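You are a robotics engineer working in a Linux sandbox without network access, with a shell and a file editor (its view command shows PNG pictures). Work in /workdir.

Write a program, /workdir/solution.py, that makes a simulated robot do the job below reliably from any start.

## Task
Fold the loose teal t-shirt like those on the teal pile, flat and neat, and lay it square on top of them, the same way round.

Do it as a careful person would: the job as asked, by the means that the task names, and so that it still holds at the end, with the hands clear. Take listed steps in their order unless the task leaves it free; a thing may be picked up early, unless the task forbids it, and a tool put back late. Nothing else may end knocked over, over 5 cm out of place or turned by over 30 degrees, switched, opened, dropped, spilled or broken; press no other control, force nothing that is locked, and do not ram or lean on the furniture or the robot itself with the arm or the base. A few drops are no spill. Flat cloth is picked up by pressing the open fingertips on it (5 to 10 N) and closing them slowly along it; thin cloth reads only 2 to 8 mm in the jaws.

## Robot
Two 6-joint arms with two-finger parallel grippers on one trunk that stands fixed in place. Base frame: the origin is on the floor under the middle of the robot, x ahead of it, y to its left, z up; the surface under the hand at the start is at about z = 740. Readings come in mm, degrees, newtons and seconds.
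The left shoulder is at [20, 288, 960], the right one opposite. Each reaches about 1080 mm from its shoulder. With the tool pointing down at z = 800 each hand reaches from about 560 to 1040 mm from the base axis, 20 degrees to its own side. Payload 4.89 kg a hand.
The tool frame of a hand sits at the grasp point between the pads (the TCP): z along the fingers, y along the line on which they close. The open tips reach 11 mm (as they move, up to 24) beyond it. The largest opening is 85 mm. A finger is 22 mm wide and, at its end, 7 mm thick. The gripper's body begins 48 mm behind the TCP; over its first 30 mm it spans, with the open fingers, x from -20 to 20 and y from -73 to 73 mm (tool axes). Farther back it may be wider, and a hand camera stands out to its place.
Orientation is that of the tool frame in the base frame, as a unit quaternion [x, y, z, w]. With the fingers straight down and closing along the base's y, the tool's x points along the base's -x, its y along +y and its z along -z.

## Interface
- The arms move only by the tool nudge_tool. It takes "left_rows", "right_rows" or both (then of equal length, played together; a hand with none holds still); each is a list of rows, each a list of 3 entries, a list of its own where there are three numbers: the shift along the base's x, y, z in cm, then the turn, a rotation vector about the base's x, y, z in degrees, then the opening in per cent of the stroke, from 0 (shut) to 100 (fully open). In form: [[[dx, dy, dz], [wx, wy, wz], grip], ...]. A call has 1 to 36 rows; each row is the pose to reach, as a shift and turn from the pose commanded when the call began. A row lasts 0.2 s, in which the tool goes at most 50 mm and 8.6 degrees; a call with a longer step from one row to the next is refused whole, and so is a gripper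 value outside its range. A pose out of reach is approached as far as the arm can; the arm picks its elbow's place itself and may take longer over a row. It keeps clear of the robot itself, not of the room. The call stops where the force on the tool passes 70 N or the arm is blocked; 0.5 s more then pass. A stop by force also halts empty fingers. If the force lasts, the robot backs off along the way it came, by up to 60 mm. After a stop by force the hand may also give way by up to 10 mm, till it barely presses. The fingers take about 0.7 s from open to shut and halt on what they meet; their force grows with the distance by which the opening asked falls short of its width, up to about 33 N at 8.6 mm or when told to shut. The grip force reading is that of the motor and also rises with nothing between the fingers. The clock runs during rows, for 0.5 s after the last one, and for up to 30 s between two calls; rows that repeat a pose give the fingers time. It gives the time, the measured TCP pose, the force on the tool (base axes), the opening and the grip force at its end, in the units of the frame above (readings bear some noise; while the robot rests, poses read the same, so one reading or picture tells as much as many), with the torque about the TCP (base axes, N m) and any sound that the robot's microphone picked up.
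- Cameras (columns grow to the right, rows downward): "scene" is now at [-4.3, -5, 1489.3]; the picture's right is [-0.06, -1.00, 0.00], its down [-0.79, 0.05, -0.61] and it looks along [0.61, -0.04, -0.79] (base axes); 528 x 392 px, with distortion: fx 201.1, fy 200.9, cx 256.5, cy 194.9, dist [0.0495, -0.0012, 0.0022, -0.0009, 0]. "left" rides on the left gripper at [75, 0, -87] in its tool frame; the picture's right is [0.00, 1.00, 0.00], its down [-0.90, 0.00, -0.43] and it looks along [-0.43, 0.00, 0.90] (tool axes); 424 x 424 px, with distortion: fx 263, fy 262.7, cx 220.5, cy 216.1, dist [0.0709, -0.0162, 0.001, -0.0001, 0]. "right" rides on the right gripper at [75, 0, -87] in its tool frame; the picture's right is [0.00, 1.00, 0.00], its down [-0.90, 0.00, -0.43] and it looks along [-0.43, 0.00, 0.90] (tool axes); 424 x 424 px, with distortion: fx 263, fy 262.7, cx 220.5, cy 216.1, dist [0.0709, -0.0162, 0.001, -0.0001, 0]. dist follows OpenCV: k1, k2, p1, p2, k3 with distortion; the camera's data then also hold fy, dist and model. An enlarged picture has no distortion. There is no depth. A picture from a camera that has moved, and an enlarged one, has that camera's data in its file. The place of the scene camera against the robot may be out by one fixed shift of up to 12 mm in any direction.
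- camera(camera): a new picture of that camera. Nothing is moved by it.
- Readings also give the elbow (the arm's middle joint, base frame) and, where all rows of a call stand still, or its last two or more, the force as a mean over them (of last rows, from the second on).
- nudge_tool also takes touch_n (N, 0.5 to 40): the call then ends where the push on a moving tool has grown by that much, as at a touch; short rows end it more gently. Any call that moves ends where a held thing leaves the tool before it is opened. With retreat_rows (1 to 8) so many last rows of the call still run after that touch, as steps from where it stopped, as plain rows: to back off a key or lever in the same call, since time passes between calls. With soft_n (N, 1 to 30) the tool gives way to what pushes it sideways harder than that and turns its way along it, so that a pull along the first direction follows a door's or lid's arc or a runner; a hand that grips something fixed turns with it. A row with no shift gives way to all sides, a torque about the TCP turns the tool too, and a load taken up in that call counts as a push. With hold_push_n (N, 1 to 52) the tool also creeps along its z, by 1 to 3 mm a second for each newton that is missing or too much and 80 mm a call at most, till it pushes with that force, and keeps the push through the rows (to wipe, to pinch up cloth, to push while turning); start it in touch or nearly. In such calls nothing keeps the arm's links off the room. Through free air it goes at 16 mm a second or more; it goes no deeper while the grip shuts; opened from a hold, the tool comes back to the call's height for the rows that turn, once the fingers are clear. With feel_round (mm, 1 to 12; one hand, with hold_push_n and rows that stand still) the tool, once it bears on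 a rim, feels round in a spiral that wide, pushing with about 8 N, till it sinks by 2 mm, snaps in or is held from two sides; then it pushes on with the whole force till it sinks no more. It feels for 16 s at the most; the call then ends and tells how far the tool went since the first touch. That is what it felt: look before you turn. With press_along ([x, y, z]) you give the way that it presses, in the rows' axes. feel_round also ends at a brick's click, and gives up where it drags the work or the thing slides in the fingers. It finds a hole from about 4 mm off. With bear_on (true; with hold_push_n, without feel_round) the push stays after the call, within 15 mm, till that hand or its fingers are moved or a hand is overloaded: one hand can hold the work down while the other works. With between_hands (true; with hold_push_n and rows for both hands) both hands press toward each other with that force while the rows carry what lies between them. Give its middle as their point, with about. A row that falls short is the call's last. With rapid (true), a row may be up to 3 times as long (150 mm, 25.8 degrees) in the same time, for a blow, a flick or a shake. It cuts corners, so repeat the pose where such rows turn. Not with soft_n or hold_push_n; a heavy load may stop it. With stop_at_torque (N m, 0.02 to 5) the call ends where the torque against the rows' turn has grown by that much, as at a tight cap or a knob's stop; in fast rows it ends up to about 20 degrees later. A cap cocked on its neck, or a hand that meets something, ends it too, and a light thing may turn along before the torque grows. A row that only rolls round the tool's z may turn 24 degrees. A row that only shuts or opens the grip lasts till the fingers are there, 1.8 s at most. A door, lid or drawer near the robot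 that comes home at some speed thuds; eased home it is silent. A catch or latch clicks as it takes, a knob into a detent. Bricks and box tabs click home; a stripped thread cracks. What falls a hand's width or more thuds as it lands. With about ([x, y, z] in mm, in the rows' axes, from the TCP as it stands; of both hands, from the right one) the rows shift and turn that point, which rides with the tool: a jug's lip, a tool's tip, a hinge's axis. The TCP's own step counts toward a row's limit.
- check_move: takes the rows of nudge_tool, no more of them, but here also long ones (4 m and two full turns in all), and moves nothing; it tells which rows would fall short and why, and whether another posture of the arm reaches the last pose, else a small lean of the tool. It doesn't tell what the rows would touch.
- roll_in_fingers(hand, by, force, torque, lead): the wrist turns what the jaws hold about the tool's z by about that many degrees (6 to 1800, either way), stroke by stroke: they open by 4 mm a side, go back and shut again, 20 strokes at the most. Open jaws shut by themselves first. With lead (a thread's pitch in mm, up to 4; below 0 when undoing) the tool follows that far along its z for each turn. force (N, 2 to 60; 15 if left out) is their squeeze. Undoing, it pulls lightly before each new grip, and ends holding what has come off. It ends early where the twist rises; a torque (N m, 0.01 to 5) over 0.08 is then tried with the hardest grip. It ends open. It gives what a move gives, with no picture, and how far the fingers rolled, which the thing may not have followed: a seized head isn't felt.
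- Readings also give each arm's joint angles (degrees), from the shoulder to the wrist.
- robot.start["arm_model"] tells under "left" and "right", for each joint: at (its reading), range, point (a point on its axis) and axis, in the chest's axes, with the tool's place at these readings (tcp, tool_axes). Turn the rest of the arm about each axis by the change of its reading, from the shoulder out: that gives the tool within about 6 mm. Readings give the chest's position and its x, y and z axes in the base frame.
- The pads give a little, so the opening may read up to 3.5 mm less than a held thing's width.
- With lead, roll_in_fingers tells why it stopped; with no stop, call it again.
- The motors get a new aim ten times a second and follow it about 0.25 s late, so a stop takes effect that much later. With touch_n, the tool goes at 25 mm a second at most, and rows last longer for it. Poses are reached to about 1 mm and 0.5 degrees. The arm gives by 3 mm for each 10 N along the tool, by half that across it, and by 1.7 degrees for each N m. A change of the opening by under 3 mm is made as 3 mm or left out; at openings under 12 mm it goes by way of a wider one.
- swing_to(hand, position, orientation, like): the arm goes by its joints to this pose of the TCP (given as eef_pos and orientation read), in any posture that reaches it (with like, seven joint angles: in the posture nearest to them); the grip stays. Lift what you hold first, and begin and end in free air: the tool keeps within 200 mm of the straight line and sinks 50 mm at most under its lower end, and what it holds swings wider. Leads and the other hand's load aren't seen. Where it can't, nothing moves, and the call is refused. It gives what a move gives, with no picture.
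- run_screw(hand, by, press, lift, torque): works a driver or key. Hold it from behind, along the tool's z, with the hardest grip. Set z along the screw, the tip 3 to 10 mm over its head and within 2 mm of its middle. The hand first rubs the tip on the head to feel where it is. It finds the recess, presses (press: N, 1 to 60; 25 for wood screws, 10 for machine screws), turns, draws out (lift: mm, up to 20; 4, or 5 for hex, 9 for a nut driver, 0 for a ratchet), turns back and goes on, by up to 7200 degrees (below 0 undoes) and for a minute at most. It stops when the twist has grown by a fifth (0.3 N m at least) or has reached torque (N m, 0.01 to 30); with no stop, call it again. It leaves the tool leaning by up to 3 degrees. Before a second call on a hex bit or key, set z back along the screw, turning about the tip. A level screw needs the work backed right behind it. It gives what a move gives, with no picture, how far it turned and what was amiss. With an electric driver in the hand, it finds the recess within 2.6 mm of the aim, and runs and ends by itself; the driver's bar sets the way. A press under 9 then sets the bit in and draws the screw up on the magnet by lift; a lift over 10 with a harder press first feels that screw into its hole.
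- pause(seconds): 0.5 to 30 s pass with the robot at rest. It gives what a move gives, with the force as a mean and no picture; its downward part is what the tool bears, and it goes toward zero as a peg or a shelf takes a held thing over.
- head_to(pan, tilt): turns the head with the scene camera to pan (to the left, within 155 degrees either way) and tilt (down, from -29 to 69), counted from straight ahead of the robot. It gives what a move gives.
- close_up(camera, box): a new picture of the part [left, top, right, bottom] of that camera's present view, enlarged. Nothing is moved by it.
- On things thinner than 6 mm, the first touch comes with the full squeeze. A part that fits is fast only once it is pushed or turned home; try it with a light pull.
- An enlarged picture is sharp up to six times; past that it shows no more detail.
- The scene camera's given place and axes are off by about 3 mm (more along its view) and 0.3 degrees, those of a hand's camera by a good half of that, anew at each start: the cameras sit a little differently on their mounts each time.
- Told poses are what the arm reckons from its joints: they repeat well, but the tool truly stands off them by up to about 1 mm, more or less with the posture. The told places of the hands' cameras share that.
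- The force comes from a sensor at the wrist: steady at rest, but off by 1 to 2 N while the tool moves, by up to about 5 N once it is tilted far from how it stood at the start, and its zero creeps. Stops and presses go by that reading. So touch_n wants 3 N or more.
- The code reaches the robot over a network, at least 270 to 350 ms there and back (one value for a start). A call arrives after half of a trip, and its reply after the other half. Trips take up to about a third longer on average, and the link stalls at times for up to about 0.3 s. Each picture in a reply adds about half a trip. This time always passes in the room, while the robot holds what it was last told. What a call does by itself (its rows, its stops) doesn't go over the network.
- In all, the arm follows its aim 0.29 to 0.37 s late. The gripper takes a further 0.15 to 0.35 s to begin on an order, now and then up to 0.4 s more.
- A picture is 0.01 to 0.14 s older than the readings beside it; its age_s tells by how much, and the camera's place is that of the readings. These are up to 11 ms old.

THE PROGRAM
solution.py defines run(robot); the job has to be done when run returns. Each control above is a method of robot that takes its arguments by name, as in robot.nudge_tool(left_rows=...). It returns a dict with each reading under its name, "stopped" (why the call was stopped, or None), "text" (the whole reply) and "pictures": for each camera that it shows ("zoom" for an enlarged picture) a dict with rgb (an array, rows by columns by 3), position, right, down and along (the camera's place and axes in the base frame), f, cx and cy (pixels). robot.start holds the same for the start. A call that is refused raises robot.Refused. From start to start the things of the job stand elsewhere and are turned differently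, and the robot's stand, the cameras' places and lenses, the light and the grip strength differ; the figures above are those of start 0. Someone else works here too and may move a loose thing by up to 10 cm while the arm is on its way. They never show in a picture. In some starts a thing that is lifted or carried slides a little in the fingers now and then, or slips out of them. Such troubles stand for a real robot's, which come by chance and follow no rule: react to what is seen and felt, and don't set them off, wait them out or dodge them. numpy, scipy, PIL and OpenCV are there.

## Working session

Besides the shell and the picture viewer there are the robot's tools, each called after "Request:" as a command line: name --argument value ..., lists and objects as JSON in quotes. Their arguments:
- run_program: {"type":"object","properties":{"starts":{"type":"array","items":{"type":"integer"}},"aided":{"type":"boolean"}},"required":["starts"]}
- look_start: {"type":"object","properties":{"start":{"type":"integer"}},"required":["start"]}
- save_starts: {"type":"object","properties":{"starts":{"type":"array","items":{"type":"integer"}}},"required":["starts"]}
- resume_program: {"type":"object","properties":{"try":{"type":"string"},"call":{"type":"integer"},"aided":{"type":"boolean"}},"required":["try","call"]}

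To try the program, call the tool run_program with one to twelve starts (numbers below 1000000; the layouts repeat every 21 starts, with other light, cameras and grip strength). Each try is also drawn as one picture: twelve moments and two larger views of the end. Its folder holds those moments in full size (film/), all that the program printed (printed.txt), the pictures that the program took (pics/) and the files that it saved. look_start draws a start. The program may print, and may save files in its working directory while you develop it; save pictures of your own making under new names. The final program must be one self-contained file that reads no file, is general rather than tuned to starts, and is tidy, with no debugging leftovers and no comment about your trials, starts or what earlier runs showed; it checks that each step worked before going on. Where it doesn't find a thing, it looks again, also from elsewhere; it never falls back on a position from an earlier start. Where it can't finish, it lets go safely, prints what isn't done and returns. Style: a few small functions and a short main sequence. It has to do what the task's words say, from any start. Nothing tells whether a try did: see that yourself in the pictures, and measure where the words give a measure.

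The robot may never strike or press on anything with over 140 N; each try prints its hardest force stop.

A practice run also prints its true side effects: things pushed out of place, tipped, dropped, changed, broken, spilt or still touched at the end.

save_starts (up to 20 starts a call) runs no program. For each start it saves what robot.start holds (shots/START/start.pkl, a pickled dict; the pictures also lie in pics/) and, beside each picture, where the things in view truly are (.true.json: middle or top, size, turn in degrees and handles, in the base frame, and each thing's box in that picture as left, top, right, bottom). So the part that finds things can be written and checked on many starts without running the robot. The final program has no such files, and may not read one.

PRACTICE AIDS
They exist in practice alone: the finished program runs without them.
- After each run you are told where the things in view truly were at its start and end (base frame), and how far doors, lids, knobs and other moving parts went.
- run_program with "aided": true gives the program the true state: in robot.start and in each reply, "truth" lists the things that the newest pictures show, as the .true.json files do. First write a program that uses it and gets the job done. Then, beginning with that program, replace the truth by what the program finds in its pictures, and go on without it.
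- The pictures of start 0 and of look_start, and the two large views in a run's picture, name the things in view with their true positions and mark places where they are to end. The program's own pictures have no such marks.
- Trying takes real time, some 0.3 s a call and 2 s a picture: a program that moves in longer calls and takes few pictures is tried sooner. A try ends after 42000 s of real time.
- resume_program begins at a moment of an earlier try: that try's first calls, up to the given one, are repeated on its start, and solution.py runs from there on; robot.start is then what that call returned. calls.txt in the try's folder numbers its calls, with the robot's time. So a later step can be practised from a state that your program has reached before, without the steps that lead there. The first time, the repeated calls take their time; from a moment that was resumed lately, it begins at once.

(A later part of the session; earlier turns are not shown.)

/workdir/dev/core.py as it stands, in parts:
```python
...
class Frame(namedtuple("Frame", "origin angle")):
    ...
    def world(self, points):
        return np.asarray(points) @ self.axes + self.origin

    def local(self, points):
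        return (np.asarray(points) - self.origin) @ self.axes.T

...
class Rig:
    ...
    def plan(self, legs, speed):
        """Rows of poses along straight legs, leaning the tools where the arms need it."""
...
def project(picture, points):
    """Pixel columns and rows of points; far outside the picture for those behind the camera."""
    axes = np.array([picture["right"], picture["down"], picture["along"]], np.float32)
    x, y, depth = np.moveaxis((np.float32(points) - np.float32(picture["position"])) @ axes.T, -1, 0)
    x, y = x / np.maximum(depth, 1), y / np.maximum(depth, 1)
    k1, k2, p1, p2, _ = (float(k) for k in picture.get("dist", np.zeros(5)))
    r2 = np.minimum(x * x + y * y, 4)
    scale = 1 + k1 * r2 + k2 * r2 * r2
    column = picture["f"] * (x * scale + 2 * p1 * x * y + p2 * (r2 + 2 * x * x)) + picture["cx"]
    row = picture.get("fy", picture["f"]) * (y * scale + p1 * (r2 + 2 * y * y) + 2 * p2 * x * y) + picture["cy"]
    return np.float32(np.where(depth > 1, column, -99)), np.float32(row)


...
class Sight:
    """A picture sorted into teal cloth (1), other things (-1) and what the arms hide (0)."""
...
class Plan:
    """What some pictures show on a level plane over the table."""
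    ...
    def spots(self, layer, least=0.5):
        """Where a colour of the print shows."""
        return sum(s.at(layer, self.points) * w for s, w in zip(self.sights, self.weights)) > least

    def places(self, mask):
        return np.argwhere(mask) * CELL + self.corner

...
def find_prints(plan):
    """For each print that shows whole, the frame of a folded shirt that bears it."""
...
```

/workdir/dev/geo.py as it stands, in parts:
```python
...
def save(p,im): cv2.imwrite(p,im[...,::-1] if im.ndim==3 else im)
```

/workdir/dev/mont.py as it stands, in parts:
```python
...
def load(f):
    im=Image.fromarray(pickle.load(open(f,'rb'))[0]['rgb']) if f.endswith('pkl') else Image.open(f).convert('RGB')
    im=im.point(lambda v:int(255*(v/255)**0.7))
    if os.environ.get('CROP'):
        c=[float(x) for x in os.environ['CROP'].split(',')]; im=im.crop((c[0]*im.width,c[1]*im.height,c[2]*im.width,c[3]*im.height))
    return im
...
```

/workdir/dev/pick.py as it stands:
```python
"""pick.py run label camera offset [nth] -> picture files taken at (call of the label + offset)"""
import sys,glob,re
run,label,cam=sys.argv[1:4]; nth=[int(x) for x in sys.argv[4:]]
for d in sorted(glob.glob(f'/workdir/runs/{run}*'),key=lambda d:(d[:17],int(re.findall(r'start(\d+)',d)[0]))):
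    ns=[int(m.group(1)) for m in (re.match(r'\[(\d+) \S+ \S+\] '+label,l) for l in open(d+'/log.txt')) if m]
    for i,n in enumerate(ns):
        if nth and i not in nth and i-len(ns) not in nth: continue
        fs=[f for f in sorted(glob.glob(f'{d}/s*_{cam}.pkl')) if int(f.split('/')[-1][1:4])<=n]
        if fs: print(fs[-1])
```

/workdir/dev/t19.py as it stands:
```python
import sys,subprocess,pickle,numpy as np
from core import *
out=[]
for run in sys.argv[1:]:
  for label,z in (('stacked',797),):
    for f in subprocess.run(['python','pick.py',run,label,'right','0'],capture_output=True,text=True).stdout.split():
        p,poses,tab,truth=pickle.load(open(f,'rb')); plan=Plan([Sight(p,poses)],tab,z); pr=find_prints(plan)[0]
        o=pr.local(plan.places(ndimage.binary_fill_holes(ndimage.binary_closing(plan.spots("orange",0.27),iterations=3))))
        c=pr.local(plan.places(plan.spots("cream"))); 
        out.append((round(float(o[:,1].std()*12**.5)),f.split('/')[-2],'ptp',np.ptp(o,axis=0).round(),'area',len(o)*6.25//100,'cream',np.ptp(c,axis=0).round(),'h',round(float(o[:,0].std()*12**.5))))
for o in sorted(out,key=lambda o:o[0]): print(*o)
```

View /tmp/a.png

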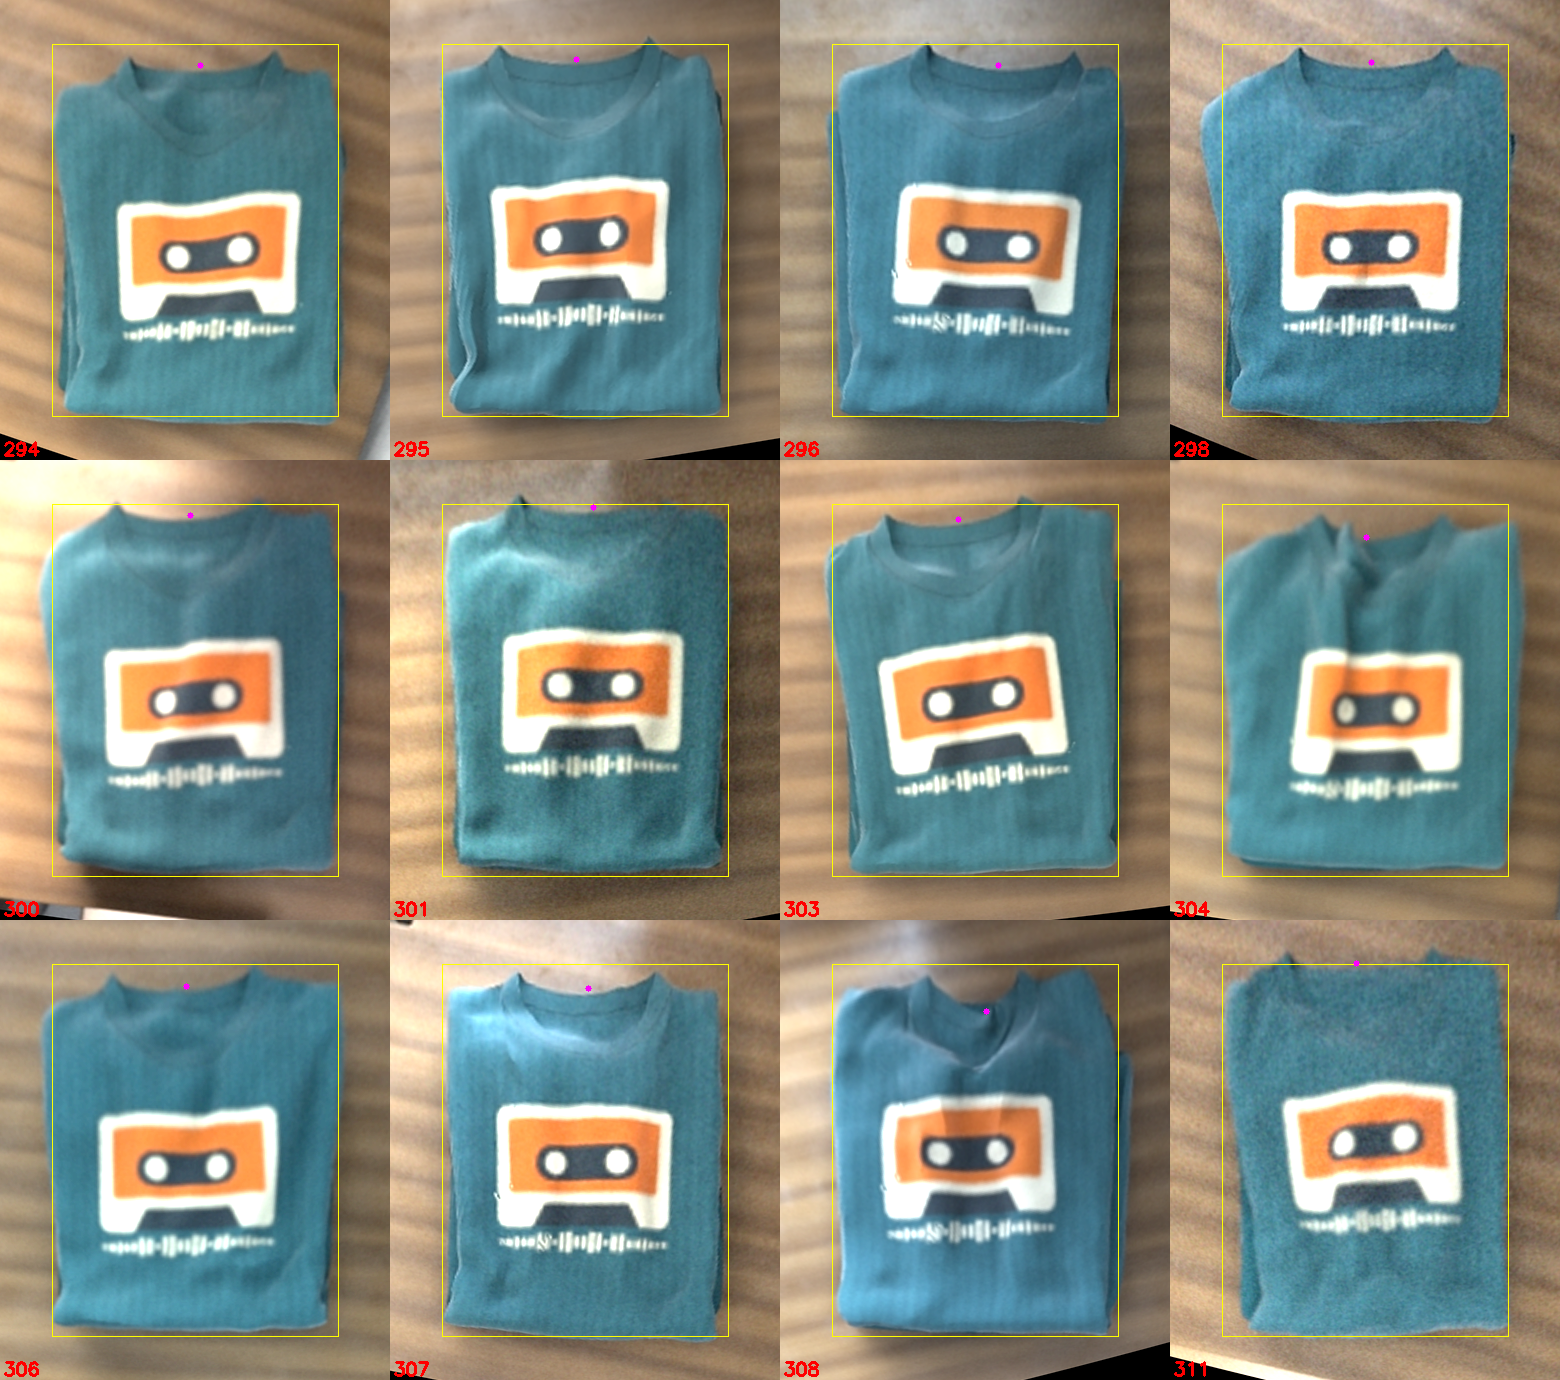

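```bash
cd /workdir/dev; python t19.py 012 013 014 015 2>&1 | head -60
```

```text
Traceback (most recent call last):
  File "/workdir/dev/t19.py", line 7, in <module>
    p,poses,tab,truth=pickle.load(open(f,'rb')); plan=Plan([Sight(p,poses)],tab,z); pr=find_prints(plan)[0]
                                                                                       ~~~~~~~~~~~~~~~~~^^^
IndexError: list index out of range
```

```bash
cd /workdir/dev; cat > t20.py <<'E'
import sys,subprocess,pickle,numpy as np,geo
from core import *
out=[];ims=[]
for run in sys.argv[1:]:
    for f in subprocess.run(['python','pick.py',run,'stacked','right','0'],capture_output=True,text=True).stdout.split():
        p,poses,tab,truth=pickle.load(open(f,'rb')); plan=Plan([Sight(p,poses)],tab,797); prs=find_prints(plan)
        if not prs: continue
        pr=prs[0]
        o=pr.local(plan.places(ndimage.binary_fill_holes(ndimage.binary_closing(plan.spots("orange",0.27),iterations=3))))
        o=o[np.linalg.norm(o,axis=1)<130]
        w,h=o[:,1].std()*12**.5,o[:,0].std()*12**.5
        top=o[o[:,0]>np.median(o[:,0])]
        A,B=np.meshgrid(np.arange(200,-200,-2.),np.arange(170,-170,-2.),indexing='ij'); P=np.dstack([pr.world(np.dstack([A,B])),0*A+797])
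        im=cv2.remap(p['rgb'],*project(p,P),cv2.INTER_AREA); g=np.float32(im); im=np.uint8(np.clip((g/np.median(g[30:170,30:140,1]))**.9*135,0,255))
        cv2.putText(im,'%s %d'%(f.split('/')[-2][-3:],w),(3,195),0,.5,(255,0,0),1)
        out.append((round(float(w)),f.split('/')[-2],'h',round(float(h)),'ratio %.2f'%(w/h),'top',round(float(top[:,1].std()*12**.5)),im))
out.sort(key=lambda o:o[0])
for o in out: print(*o[:-1])
ims=[o[-1] for o in out]; c=9; ims+=[ims[0]*0]*(-len(ims)%c); geo.save('/tmp/a.png',np.vstack([np.hstack(ims[i:i+c]) for i in range(0,len(ims),c)]))
E
python t20.py 012 013 014 015
```

```text
133 014_start292 h 70 ratio 1.90 top 134
135 015_start304 h 70 ratio 1.93 top 135
135 015_start308 h 68 ratio 1.98 top 133
139 015_start311 h 69 ratio 2.01 top 136
140 013_start269 h 69 ratio 2.02 top 137
141 014_start290 h 69 ratio 2.04 top 140
142 012_start248 h 71 ratio 1.99 top 141
143 014_start291 h 67 ratio 2.13 top 142
144 015_start295 h 71 ratio 2.04 top 146
145 014_start274 h 69 ratio 2.10 top 149
145 015_start303 h 71 ratio 2.04 top 144
145 015_start307 h 73 ratio 2.00 top 146
146 013_start272 h 71 ratio 2.07 top 147
146 014_start287 h 69 ratio 2.11 top 145
147 013_start257 h 68 ratio 2.16 top 147
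147 015_start306 h 68 ratio 2.17 top 147
148 013_start255 h 69 ratio 2.14 top 145
148 013_start267 h 67 ratio 2.22 top 147
149 012_start235 h 67 ratio 2.23 top 149
149 012_start238 h 69 ratio 2.17 top 152
149 013_start263 h 71 ratio 2.10 top 147
149 013_start264 h 69 ratio 2.15 top 149
149 015_start300 h 70 ratio 2.12 top 148
149 015_start301 h 70 ratio 2.12 top 148
150 012_start231 h 71 ratio 2.10 top 149
150 014_start288 h 70 ratio 2.13 top 149
150 015_start298 h 69 ratio 2.18 top 152
151 012_start233 h 66 ratio 2.29 top 152
151 012_start249 h 69 ratio 2.18 top 153
151 013_start252 h 71 ratio 2.13 top 150
151 013_start260 h 71 ratio 2.12 top 152
151 015_start296 h 69 ratio 2.20 top 153
152 012_start237 h 69 ratio 2.19 top 153
152 012_start241 h 72 ratio 2.12 top 152
152 014_start293 h 72 ratio 2.11 top 154
152 015_start294 h 70 ratio 2.19 top 155
153 012_start244 h 71 ratio 2.16 top 155
153 014_start275 h 68 ratio 2.23 top 155
153 014_start289 h 71 ratio 2.17 top 153
155 012_start240 h 66 ratio 2.34 top 155
162 013_start253 h 69 ratio 2.34 top 142
```

View /tmp/a.png

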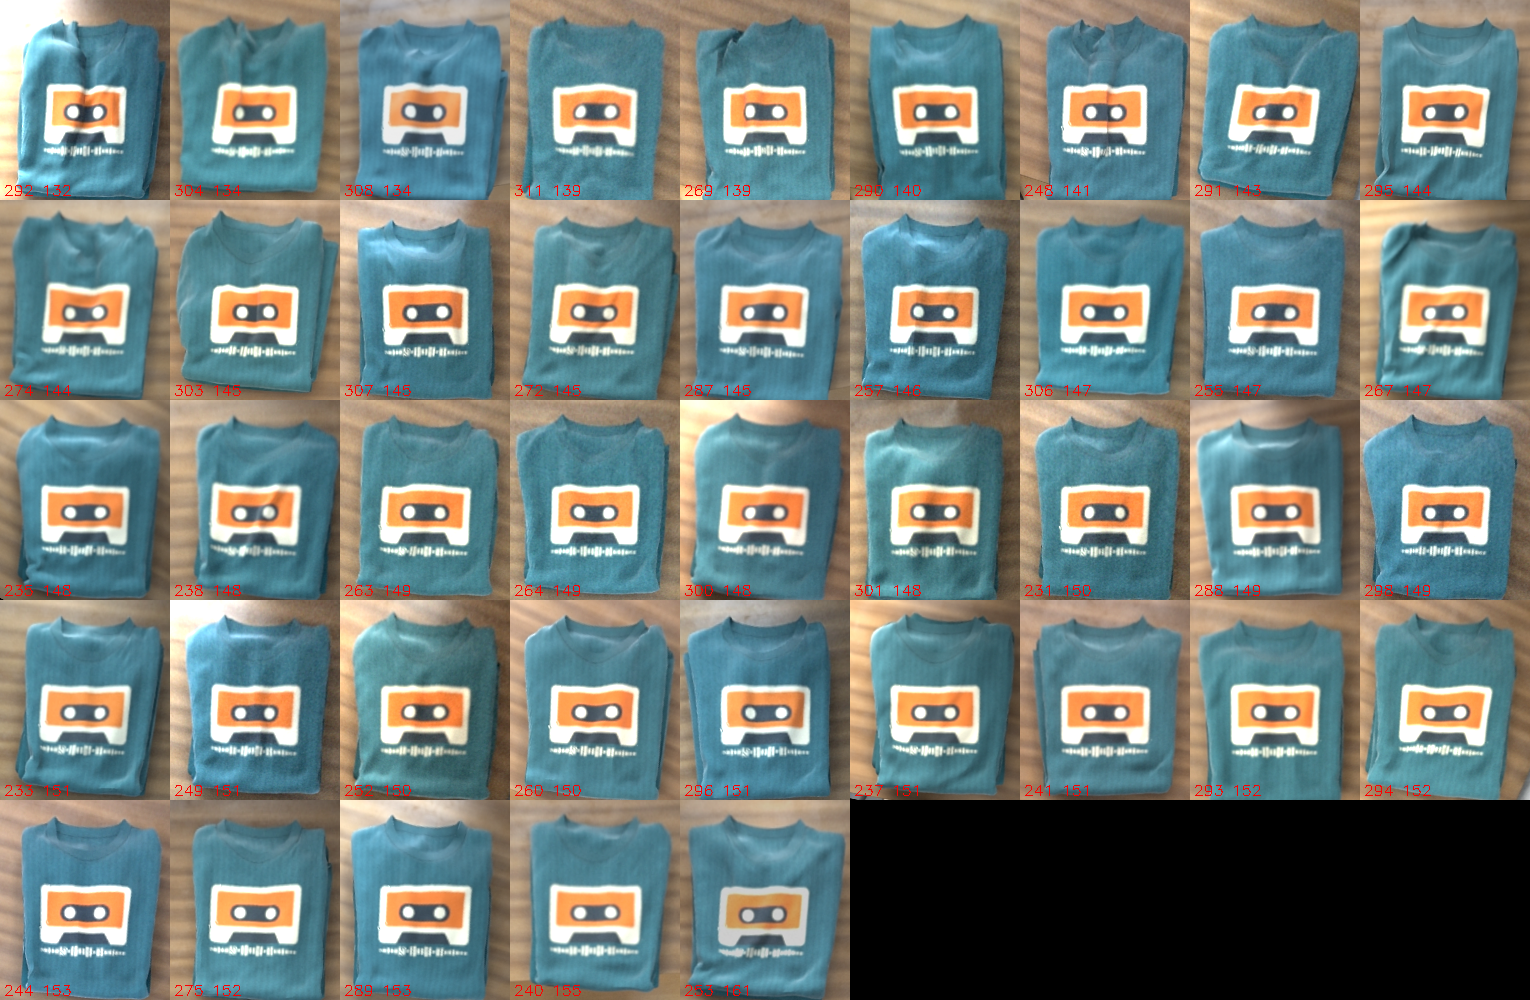

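```bash
cd /workdir/dev; cat pick.py; cat > t21.py <<'E'
import sys,re,subprocess,pickle,numpy as np,geo
from core import *
out=[]
def W(f,z):
    p,poses,tab,truth=pickle.load(open(f,'rb')); plan=Plan([Sight(p,poses)],tab,z); prs=find_prints(plan)
    if not prs: return 0,None
    for pr in prs:
        if z>790 or np.linalg.norm(pr.origin-np.array(p['position'][:2]))<260: break
    o=pr.local(plan.places(ndimage.binary_fill_holes(ndimage.binary_closing(plan.spots("orange",0.27),iterations=3))))
    o=o[np.linalg.norm(o,axis=1)<100]
    A,B=np.meshgrid(np.arange(200,-200,-2.),np.arange(170,-170,-2.),indexing='ij'); P=np.dstack([pr.world(np.dstack([A,B])),0*A+z])
    im=cv2.remap(p['rgb'],*project(p,P),cv2.INTER_AREA); g=np.float32(im); im=np.uint8(np.clip((g/np.median(g[30:170,30:140,1]))**.9*135,0,255))
    return round(float(o[:,1].std()*12**.5)),im
for run in sys.argv[1:]:
    pk={f.split('/')[-2]:f for f in subprocess.run(['python','pick.py',run,'packet','left','0'],capture_output=True,text=True).stdout.split()}
    for f in subprocess.run(['python','pick.py',run,'stacked','right','0'],capture_output=True,text=True).stdout.split():
        d=f.split('/')[-2]; w,im=W(f,797)
        if not w or d not in pk: continue
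        w0,im0=W(pk[d],765); log=open(f.rsplit('/',1)[0]+'/log.txt').read()
        sw=re.findall(r'\] swing (.*)',log); 
        if im0 is None: im0=im*0
        cv2.putText(im0,'%s %d>%d'%(d[-3:],w0,w),(3,195),0,.5,(255,0,0),1)
        out.append((w,w0,d,int(d[-3:])%21,sw[:1],np.vstack([im0,im])))
out.sort(key=lambda o:o[0])
for o in out: print(*o[:-1])
ims=[o[-1] for o in out][:27]; c=9; ims+=[ims[0]*0]*(-len(ims)%c); geo.save('/tmp/a.png',np.vstack([np.hstack(ims[i:i+c]) for i in range(0,len(ims),c)]))
E
python t21.py 012 013 014 015
```

```text
"""pick.py run label camera offset [nth] -> picture files taken at (call of the label + offset)"""
import sys,glob,re
run,label,cam=sys.argv[1:4]; nth=[int(x) for x in sys.argv[4:]]
for d in sorted(glob.glob(f'/workdir/runs/{run}*'),key=lambda d:(d[:17],int(re.findall(r'start(\d+)',d)[0]))):
    ns=[int(m.group(1)) for m in (re.match(r'\[(\d+) \S+ \S+\] '+label,l) for l in open(d+'/log.txt')) if m]
    for i,n in enumerate(ns):
        if nth and i not in nth and i-len(ns) not in nth: continue
        fs=[f for f in sorted(glob.glob(f'{d}/s*_{cam}.pkl')) if int(f.split('/')[-1][1:4])<=n]
        if fs: print(fs[-1])
133 120 014_start292 19 ["25.01 {'left': 30.40938062174604, 'right': -0.46521015218976836}"]
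135 138 015_start304 10 ["22.93 {'left': 30.321635790026562, 'right': -0.1558555925726212}"]
135 0 015_start308 14 ["20.90 {'left': 30.23734643421174, 'right': -0.2865925217032505}"]
139 134 015_start311 17 ["57.97 {'left': -5.714165228673352, 'right': 28.42658072305432}"]
140 143 013_start269 17 ["51.75 {'left': 0.40805261261976433, 'right': 23.816467192193265}"]
141 142 014_start290 17 ["51.77 {'left': 0.21226196124489702, 'right': 23.607915428104484}"]
142 147 012_start248 17 []
143 144 014_start291 18 ["0.62 {'left': 30.74335585077744, 'right': -0.2369112269727683}"]
144 130 015_start295 1 ["19.45 {'left': 36.587743294369965, 'right': -0.4115715759412122}"]
145 129 014_start274 1 ["22.58 {'left': 29.89729649431707, 'right': -0.33015062510567356}"]
145 150 015_start303 9 ["24.32 {'left': 36.58030116327276, 'right': -0.10435319064167682}"]
145 142 015_start307 13 ["27.61 {'left': 36.225027559851505, 'right': -0.7362029378141298}"]
146 144 013_start272 20 ["10.79 {'left': 30.278258061153377, 'right': -0.4767624657373216}"]
146 135 014_start287 14 ["21.29 {'left': 36.33615261258719, 'right': -0.5440387850426821}"]
147 152 013_start257 5 ["18.28 {'left': 36.30600887282599, 'right': 0.08239129224641747}"]
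147 151 015_start306 12 ["19.93 {'left': 36.23703050371837, 'right': -0.09696961899744767}"]
148 149 013_start255 3 ["3.74 {'left': 30.5711663711567, 'right': -0.15761414253814002}"]
148 152 013_start267 15 ["6.46 {'left': 40.625526327738655, 'right': -0.025204154468467535}"]
149 150 012_start235 4 []
149 149 012_start238 7 []
149 155 013_start263 11 ["22.91 {'left': 36.11012363090727, 'right': -0.29678203413768955}"]
149 148 013_start264 12 ["26.35 {'left': 42.3863006751607, 'right': -0.37621351362308914}"]
149 0 015_start300 6 ["-0.00 {'left': 36.157798352676465, 'right': 0.11779695105960808}"]
149 159 015_start301 7 ["23.30 {'left': 36.28178609601642, 'right': 0.021440762280827294}"]
150 145 012_start231 0 []
150 158 014_start288 15 ["19.88 {'left': 36.17385146132215, 'right': 0.06378166264101869}"]
150 154 015_start298 4 ["0.00 {'left': 36.61300883571667, 'right': -0.10536281632974377}"]
151 153 012_start233 2 []
151 169 012_start249 18 []
151 147 013_start252 0 ["10.02 {'left': 42.25482265247488, 'right': -0.10340340369478794}"]
151 151 013_start260 8 ["29.20 {'left': 36.15382500456959, 'right': -0.11511806946842995}"]
151 162 015_start296 2 ["9.90 {'left': 24.298934212848245, 'right': -0.2720799733177703}"]
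152 154 012_start237 6 []
152 136 012_start241 10 []
152 149 014_start293 20 ["0.98 {'left': 30.34900375500605, 'right': -0.38377317536750216}"]
152 149 015_start294 0 ["17.57 {'left': 36.296666780406206, 'right': -0.3518810462658771}"]
153 149 012_start244 13 []
153 142 014_start275 2 ["9.89 {'left': 24.50137824565314, 'right': -0.6181213497876511}"]
153 153 014_start289 16 ["29.02 {'left': 36.038955876507444, 'right': -0.02278197133005821}"]
155 153 012_start240 9 []
162 139 013_start253 1 ["22.23 {'left': 36.42856594129863, 'right': -0.27434134722322656}"]
```

View /tmp/a.png

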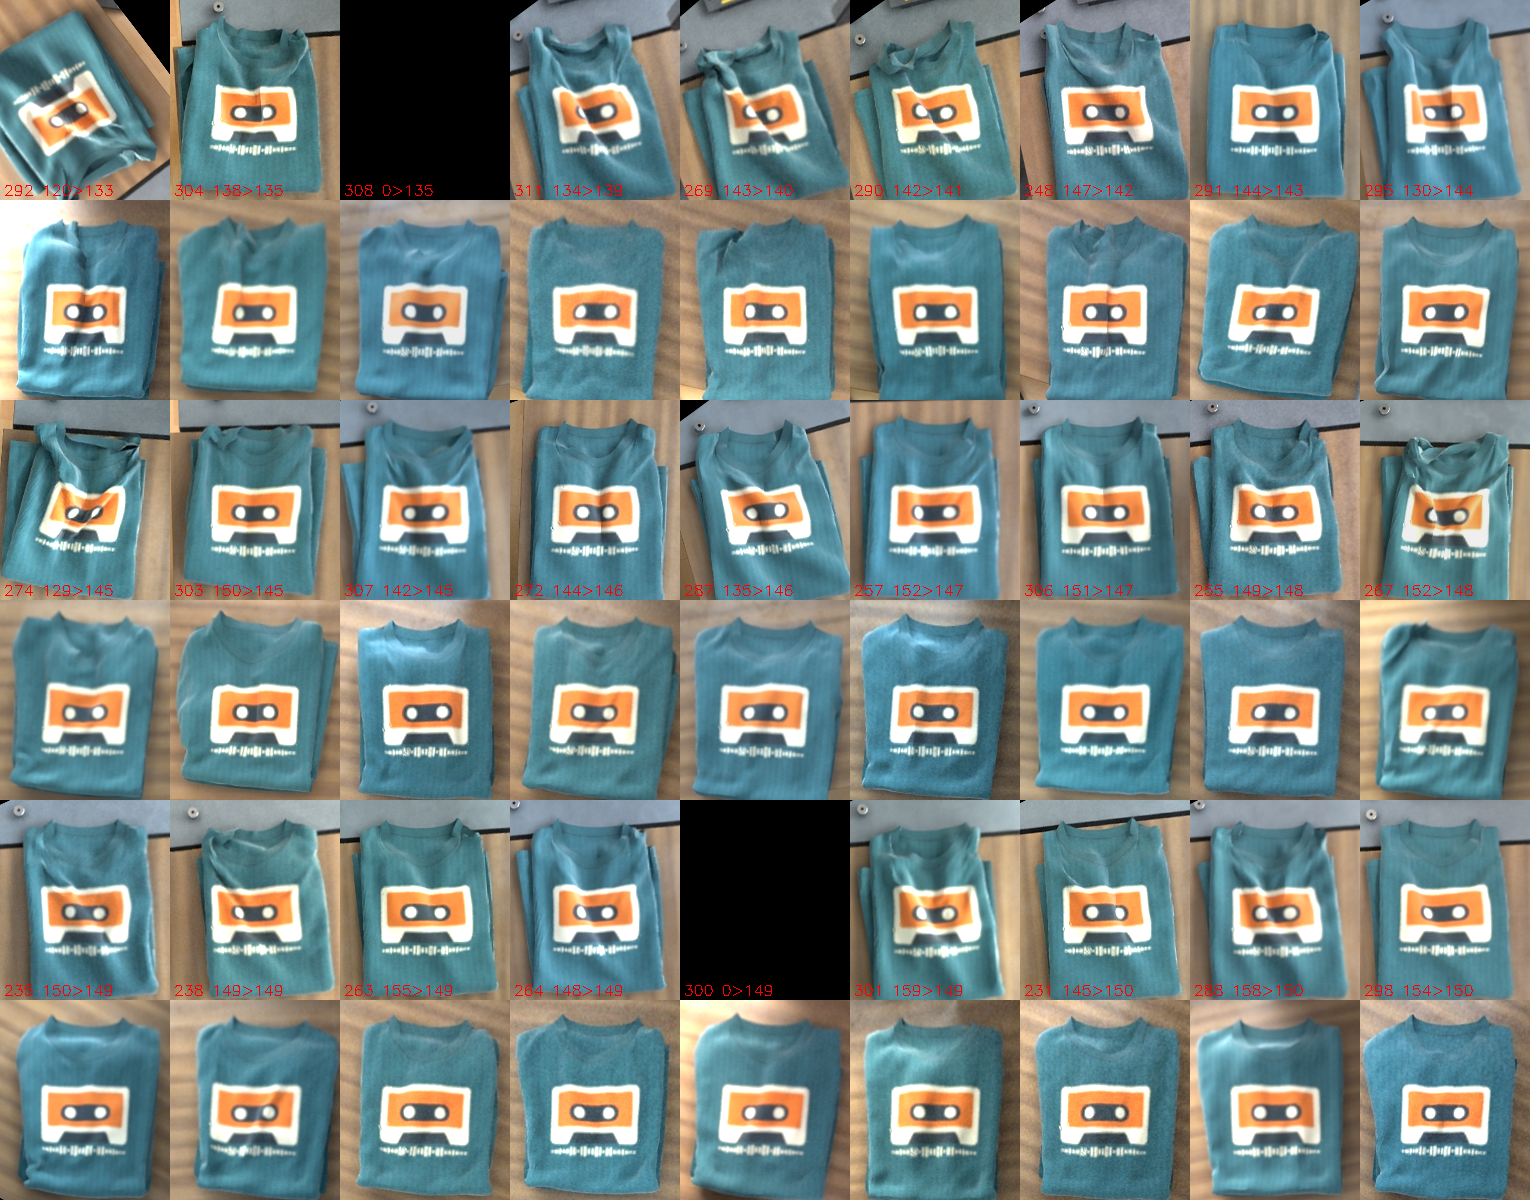

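```bash
cd /workdir/dev; cat t17.py; python t17.py 013 014 015 2>&1 | head -50; cat t16.py
```

```text
import glob,re,sys,numpy as np
np.set_printoptions(linewidth=200,suppress=True,precision=2)
for d in sorted(sum((glob.glob(f'/workdir/runs/{r}_*') for r in sys.argv[1:]),[])):
    L=open(d+'/log.txt').read().split('\n')
    for i,l in enumerate(L):
        if '] half' in l:
            j=next(k for k in range(i,len(L)) if '] flap' in L[k])
            st=[re.findall(r'([lr])(\[.*?\]) w([\d.]+) F(\[.*?\])',x) for x in L[i+1:j] if '  . ' in x]
            a,b=st[-2],st[-1]
            pr=next((re.search(r'print \[\s*(\S+)',x)[1] for x in L[j:] if '] print' in x),None)
            print(a[0][2],b[0][2],'|',a[1][2],b[1][2],'|',d[-3:],'L%d'%(int(d[-3:])%21),len(st),a[0][1],a[1][1],a[0][3],'off',pr,re.search(r'Frame.*?\)',l)[0])
6.0 5.2 | 6.0 5.6 | 252 L0 3 [558, -253, 768, 0, 6, 0] [376, -252, 768, 0, 6, 0] [0.1, 0.5, 6.7] off 10.9 Frame([466. 116.],270.0)
5.6 3.3 | 5.0 5.0 | 253 L1 3 [437, -375, 768, -7, 0, 39] [639, -382, 768, -18, 7, -2] [0.0, -0.1, 6.9] off 3.1 Frame([544. -16.],268.5)
4.9 4.9 | 4.5 3.8 | 255 L3 3 [562, -127, 768, 0, 6, -1] [373, -122, 768, 6, 6, -1] [0.2, 1.1, 6.8] off 1.4 Frame([478. 242.],268.7)
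4.0 3.6 | 6.1 5.5 | 257 L5 3 [550, -303, 767, 0, 6, -1] [362, -298, 768, 0, 6, -1] [0.2, 0.9, 6.9] off 9.1 Frame([467.  69.],268.5)
3.6 3.2 | 3.2 3.2 | 260 L8 3 [730, -271, 769, 30, 5, -2] [536, -263, 766, 49, 4, -2] [-2.3, 1.1, 6.9] off 9.2 Frame([663.  98.],268.0)
5.1 4.4 | 4.0 4.0 | 263 L11 3 [555, -303, 768, 0, 6, -1] [368, -302, 767, 0, 6, -1] [-2.4, 1.0, 6.9] off 2. Frame([465.  66.],269.3)
4.0 3.2 | 4.4 4.4 | 264 L12 3 [555, -255, 768, 0, 6, -1] [369, -250, 768, 1, 6, -1] [0.9, 1.0, 5.9] off -3.1 Frame([473. 113.],268.5)
6.4 4.8 | 6.8 5.2 | 266 L14 3 [493, -431, 771, -11, -22, 67] [676, -447, 767, -12, 7, -2] [1.9, 0.3, 6.8] off None Frame([596. -74.],267.6)
3.6 3.6 | 2.8 2.8 | 267 L15 3 [541, -115, 768, -12, 6, -2] [372, -110, 768, 1, 6, -2] [1.1, 1.6, 7.0] off 15. Frame([458. 239.],268.4)
4.3 4.3 | 6.5 4.8 | 269 L17 3 [375, -467, 769, -27, -24, 47] [554, -488, 768, -24, 8, -3] [0.5, 0.9, 7.0] off 15.5 Frame([ 476. -114.],267.0)
3.6 3.6 | 4.3 4.3 | 272 L20 3 [584, -70, 768, -6, 6, 0] [391, -69, 768, 0, 7, 0] [-1.5, 0.0, 6.1] off 14.8 Frame([488. 296.],270.0)
2.9 2.9 | 5.8 5.1 | 274 L1 3 [432, -375, 769, -13, -1, 27] [624, -385, 769, -30, 8, -2] [2.8, -0.3, 6.9] off -1.4 Frame([535. -12.],267.7)
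7.5 6.7 | 6.4 4.3 | 275 L2 3 [554, -41, 768, -12, 7, -1] [372, -36, 769, 0, 6, -1] [-1.2, 0.1, 6.1] off 12.1 Frame([467. 333.],268.6)
8.0 7.2 | 6.5 5.5 | 287 L14 3 [497, -442, 768, 8, -17, -73] [682, -459, 768, -6, 7, -3] [3.8, 0.0, 6.7] off 19.1 Frame([609. -85.],267.2)
6.4 5.6 | 6.8 4.8 | 288 L15 3 [564, -127, 768, 0, 6, 0] [382, -127, 768, 6, 6, 1] [-0.9, 0.6, 7.0] off 9.8 Frame([472. 243.],270.4)
3.2 3.2 | 6.5 3.5 | 289 L16 3 [683, -229, 768, 6, 6, -1] [493, -223, 768, 12, 6, -1] [0.0, -0.6, 6.6] off 10.9 Frame([601. 146.],268.5)
4.1 3.5 | 7.6 6.8 | 290 L17 3 [381, -464, 769, -27, -24, 47] [562, -483, 768, -24, 7, -3] [-1.8, -0.2, 8.3] off 23.4 Frame([ 481. -107.],267.3)
7.3 6.5 | 5.9 4.9 | 291 L18 3 [566, -152, 768, 0, 6, 0] [376, -151, 768, 6, 6, 0] [-1.0, -0.7, 7.6] off 1.3 Frame([473. 220.],269.8)
6.8 4.8 | 6.0 5.6 | 292 L19 3 [555, -166, 769, 0, 6, -2] [372, -161, 768, 6, 6, -2] [-0.4, 0.6, 7.1] off 0. Frame([471. 205.],268.6)
7.2 6.0 | 6.0 4.4 | 293 L20 3 [574, -74, 767, -12, 6, -1] [392, -70, 768, 0, 6, -1] [-2.0, 1.8, 8.0] off 19.2 Frame([490. 299.],268.8)
4.8 4.5 | 5.2 4.5 | 294 L0 3 [542, -254, 767, 0, 6, -1] [370, -249, 769, 6, 6, -2] [-0.4, 1.2, 7.9] off 6.4 Frame([461. 118.],268.4)
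4.1 3.5 | 4.3 4.1 | 295 L1 3 [442, -372, 768, -7, 0, 37] [637, -383, 768, -24, 8, -2] [1.0, 1.1, 6.3] off 15.9 Frame([551.  -9.],267.3)
6.7 4.8 | 5.6 5.3 | 296 L2 3 [560, -47, 768, -6, 6, -1] [370, -42, 768, 0, 6, -1] [-1.0, 0.5, 7.2] off 11.4 Frame([472. 328.],268.6)
6.4 4.8 | 6.4 4.8 | 298 L4 3 [560, -184, 768, 0, 6, 0] [373, -184, 767, 0, 6, 0] [-0.5, 1.5, 6.3] off 9.5 Frame([466. 189.],270.0)
6.1 5.1 | 6.7 6.1 | 300 L6 3 [558, -226, 768, 0, 6, 0] [371, -225, 768, 0, 6, 0] [-0.5, 0.3, 7.5] off 0. Frame([464. 144.],270.2)
4.4 4.1 | 5.3 3.6 | 301 L7 3 [539, -184, 768, 0, 6, 0] [368, -183, 769, 12, 6, 0] [-0.2, 1.3, 6.9] off 16.4 Frame([464. 188.],269.9)
4.4 2.3 | 2.9 2.9 | 303 L9 3 [719, -269, 769, 30, 4, -3] [541, -260, 767, 49, 4, -2] [0.3, -1.7, 6.6] off -10.3 Frame([662. 106.],267.6)
4.0 3.6 | 5.2 4.8 | 303 L9 3 [735, -272, 768, 30, 5, -3] [549, -262, 767, 48, 4, -3] [0.1, 1.1, 7.8] off 11.6 Frame([670. 104.],267.1)
5.2 2.9 | 3.9 3.9 | 304 L10 3 [375, -325, 769, -24, 7, -1] [571, -330, 768, -36, 7, -1] [-0.6, 4.8, 6.8] off -5.6 Frame([472.  40.],268.6)
4.5 3.9 | 6.9 4.8 | 306 L12 3 [558, -249, 768, 0, 6, 0] [373, -247, 768, 0, 6, 0] [-0.4, 0.5, 7.8] off 6.1 Frame([467. 123.],269.7)
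4.4 4.0 | 6.8 4.4 | 307 L13 3 [672, -158, 768, 0, 6, -3] [487, -148, 769, 6, 6, -3] [-0.1, -0.2, 7.5] off 12. Frame([596. 211.],267.2)
4.5 4.0 | 6.0 4.8 | 308 L14 3 [478, -431, 767, 3, -12, -81] [668, -440, 767, -12, 6, -1] [3.9, 0.6, 6.8] off 0. Frame([578. -67.],269.1)
8.1 4.3 | 6.1 5.2 | 311 L17 3 [378, -469, 769, -27, -24, 48] [560, -486, 769, -24, 7, -2] [2.3, 0.7, 7.5] off 20.6 Frame([ 473. -110.],268.0)
import glob,re,sys,pickle,numpy as np,subprocess
np.set_printoptions(linewidth=200,suppress=True,precision=2)
rows=[]
for run in sys.argv[1:]:
  M={l.split()[0]:l for l in subprocess.run(['python','meas.py',run],capture_output=True,text=True).stdout.split('\n') if l.startswith('start')}
  for k,l in M.items():
    T=open(f'/workdir/runs/{run}_{k}/log.txt').read(); T=T[:T.index('] stacked')]; L=T.split('\n')
    sides=np.array(eval(re.search(r'(\[\(-.*?\)\])',l)[1])); pr=eval(l[l.rindex('[(['):]) if '[([' in l else [([0,0],0)]
    ext=eval(re.findall(r'\] extent (.*)',T)[-1].replace(']] [[',']],[['))
    w=lambda i:[float(x) for x in re.findall(r' w([\d.]+) ',L[i])]
    ip=max(i for i,x in enumerate(L) if '] print' in x); io=max(i for i,x in enumerate(L) if '] over' in x); ih=max(i for i,x in enumerate(L) if '] flap' in x)
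    off=np.array(re.search(r'print \[(.*?)\] (\S+)',L[ip]).expand(r'\1 \2').split(),float)
    strip=np.array(eval(re.findall(r'\] strip (.*)',T)[-1]))
    sw=re.findall(r"swing (\S+) \{'left': (\S+), 'right': (\S+)\}",T)[-1]
    tw=np.diff(np.array(ext[1]),axis=0)[0]
    print(k[5:],'L%2d'%(int(k[5:])%21),'W',np.ptp(sides,axis=1),'l/r',sides[2:,1].max(),sides[2:,0].min(),'| table',tw.astype(int),'strip',np.diff(strip,axis=0)[0].astype(int),'half jaws',w(ih-1),'jaws',w(ip-1),w(io-1),'off',off.round().astype(int),'->',pr[0][0],pr[0][1],'sw',[round(float(x)) for x in sw])
```

```bash
cd /workdir/dev; grep -n -A14 '\] half' ../runs/015_start304/log.txt | cut -c1-260; grep -n -A12 '\] half' ../runs/015_start311/log.txt | cut -c1-260;  grep -n -A12 '\] half' ../runs/015_start294/log.txt | cut -c1-260
```

```text
51:[44 122s 1] half Frame([472.  40.],268.6) 365.34 40.06
52-[45 128s 1]   . l[375, -326, 768, -24, 7, -1] w54.1 F[-2.1, 3.4, -0.2] r[571, -330, 767, -36, 7, -1] w54.1 F[-0.8, 1.2, -2.1]
53-[46 134s 1]   . l[375, -325, 769, -24, 7, -1] w5.2 F[-0.6, 4.8, 6.8] r[571, -330, 768, -36, 7, -1] w3.9 F[-0.5, 1.4, 6.3]
54-[47 142s 1]   . l[372, 285, 782, 32, 27, -1] w2.9 F[-1.0, 1.3, 3.4] r[567, 294, 785, 22, -22, -1] w3.9 F[-0.8, -1.6, 3.5]
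55-[47 142s 1] flap
56-[48 143s 1]   . l[373, 284, 780, 32, 27, -1] w27.6 F[-2.6, 1.6, 2.2] r[569, 294, 784, 22, -22, -1] w28.1 F[0.3, -1.8, 1.6]
57-[49 150s 1]   . l[440, 400, 1150, 0, 0, 0] w85.3 F[-0.9, -0.1, 0.8] r[589, -655, 1200, 1, 0, 0] w82.7 F[-0.3, 0.1, -0.2]
58-[50 150s 1] pile Frame([ 658. -658.],7.6) Frame([ 658. -657.],7.6) 0.87
59-[50 150s 2] push 1 255.00
60-[51 154s 2]   . l[440, 399, 1150, 0, 0, 0] w85.3 F[-0.5, 0.2, 1.0] r[683, -848, 804, 3, -20, -83] w82.7 F[0.3, -0.4, 0.8]
61-[52 157s 2]   . l[440, 400, 1150, 0, 0, 0] w85.3 F[-0.6, 0.3, 0.7] r[682, -846, 760, 3, -20, -83] w82.7 F[-0.1, -0.4, 1.1]
62-[53 161s 2]   . l[440, 400, 1150, 0, 0, 0] w85.3 F[-1.0, 0.0, 0.3] r[646, -561, 761, 3, -20, -82] w83.2 F[1.6, -5.7, 8.2]
63-[54 165s 2]   . l[440, 400, 1150, 0, 0, 0] w85.3 F[-0.5, 0.2, 0.9] r[554, -404, 1198, 0, 0, 0] w82.7 F[-0.1, 0.4, 0.2]
64-[55 165s 2] pile Frame([ 619. -405.],9.7) Frame([ 620. -408.],9.9) 0.86
65-[56 169s 2]   . l[423, 100, 1150, 2, 0, 0] w85.3 F[-0.7, 1.0, 1.1] r[440, -400, 1150, 0, 0, 0] w82.7 F[-0.3, -0.1, 0.4]
51:[44 120s 1] half Frame([ 473. -110.],268.0) 370.95 51.20
52-[45 125s 2]   . l[378, -469, 768, -27, -24, 48] w54.5 F[1.1, 0.8, 2.3] r[559, -486, 768, -24, 7, -2] w53.9 F[0.0, 0.1, 0.5]
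53-[46 131s 2]   . l[378, -469, 769, -27, -24, 48] w8.1 F[2.3, 0.7, 7.5] r[560, -486, 769, -24, 7, -2] w6.1 F[-1.7, 0.9, 7.3]
54-[47 139s 2]   . l[391, 146, 786, -1, -30, 48] w4.3 F[3.5, -0.5, 2.4] r[574, 141, 786, -1, -30, -2] w5.2 F[-0.7, 1.1, 2.0]
55-[47 139s 2] flap
56-[48 141s 2]   . l[392, 145, 786, -1, -30, 48] w28.4 F[0.9, 0.3, 1.9] r[575, 140, 785, -1, -30, -2] w28.4 F[1.4, 0.5, 1.9]
57-[49 147s 2]   . l[440, 400, 1150, 0, 0, 0] w84.7 F[0.1, -0.3, 0.6] r[468, -760, 1200, 1, 0, 0] w84.7 F[0.4, 0.3, -0.2]
58-[50 147s 2] pile Frame([ 534. -761.],12.4) Frame([ 535. -760.],12.2) 0.85
59-[50 147s 2] push 1 225.00
60-[51 152s 2]   . l[440, 400, 1150, 0, 0, 0] w84.7 F[-0.3, -0.2, 0.1] r[575, -944, 803, -1, 4, -78] w84.7 F[0.1, 0.3, -0.1]
61-[52 155s 2]   . l[440, 400, 1150, 0, 0, 0] w84.7 F[-0.1, -0.1, 0.5] r[575, -944, 756, -1, 4, -78] w84.7 F[-0.2, 0.5, 0.3]
62-[53 158s 2]   . l[440, 400, 1150, 0, 0, 0] w84.7 F[0.2, 0.1, 0.5] r[520, -692, 757, -1, 4, -78] w85.3 F[0.6, -1.3, 0.5]
63-[54 162s 2]   . l[440, 400, 1151, 0, 0, 0] w84.7 F[-0.2, -0.1, 0.5] r[417, -540, 1200, 1, 0, 0] w84.7 F[0.1, -0.2, -0.4]
51:[44 116s 2] half Frame([461. 118.],268.4) 367.73 0
52-[45 122s 2]   . l[541, -254, 765, 0, 6, -1] w54.0 F[0.2, 0.2, 1.4] r[370, -249, 766, 6, 6, -2] w52.8 F[-0.2, -0.5, 1.1]
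53-[46 126s 2]   . l[542, -254, 767, 0, 6, -1] w4.8 F[-0.4, 1.2, 7.9] r[370, -249, 769, 6, 6, -2] w5.2 F[0.0, 0.4, 8.8]
54-[47 134s 2]   . l[557, 423, 780, 11, -51, -2] w4.5 F[-0.4, -0.8, -0.1] r[398, 409, 786, -25, 11, -2] w4.5 F[0.5, -1.6, 2.8]
55-[47 134s 2] flap
56-[48 135s 2]   . l[558, 423, 780, 6, -49, -2] w28.5 F[1.1, -1.2, -0.8] r[397, 409, 786, -25, 11, -2] w27.5 F[-1.2, -0.6, 1.6]
57-[49 142s 2]   . l[440, 400, 1150, 0, 0, 0] w85.2 F[0.2, 0.5, -0.6] r[471, -497, 1200, 1, 0, 0] w85.2 F[-0.5, 0.0, 0.5]
58-[50 142s 2] pile Frame([ 541. -499.],17.4) Frame([ 541. -498.],17.5) 0.84
59-[51 145s 2]   . l[413, 218, 1150, 2, 0, 0] w85.2 F[0.1, 0.0, -0.2] r[440, -400, 1150, 0, 0, 0] w85.2 F[-0.2, -0.4, 0.3]
60-[52 145s 2] packet Frame([450. 101.],445.9) 0.00
61-[52 145s 2] extent [[-1.0, -1.0, -1.0], [363.0, 343.0, 365.0]] [[-139.0, -138.0, -134.0], [130.0, 135.0, 142.0]]
62-[53 152s 2]   . l[372, 123, 768, 36, 5, -2] w65.2 F[-0.2, 0.4, -0.4] r[528, 113, 766, 0, 6, 179] w64.5 F[-0.7, -0.4, 2.0]
63-[54 156s 2]   . l[372, 123, 773, 36, 5, -2] w8.0 F[-1.9, 0.9, 7.7] r[528, 114, 773, 1, 6, 179] w11.5 F[-1.6, 1.2, 9.3]
```

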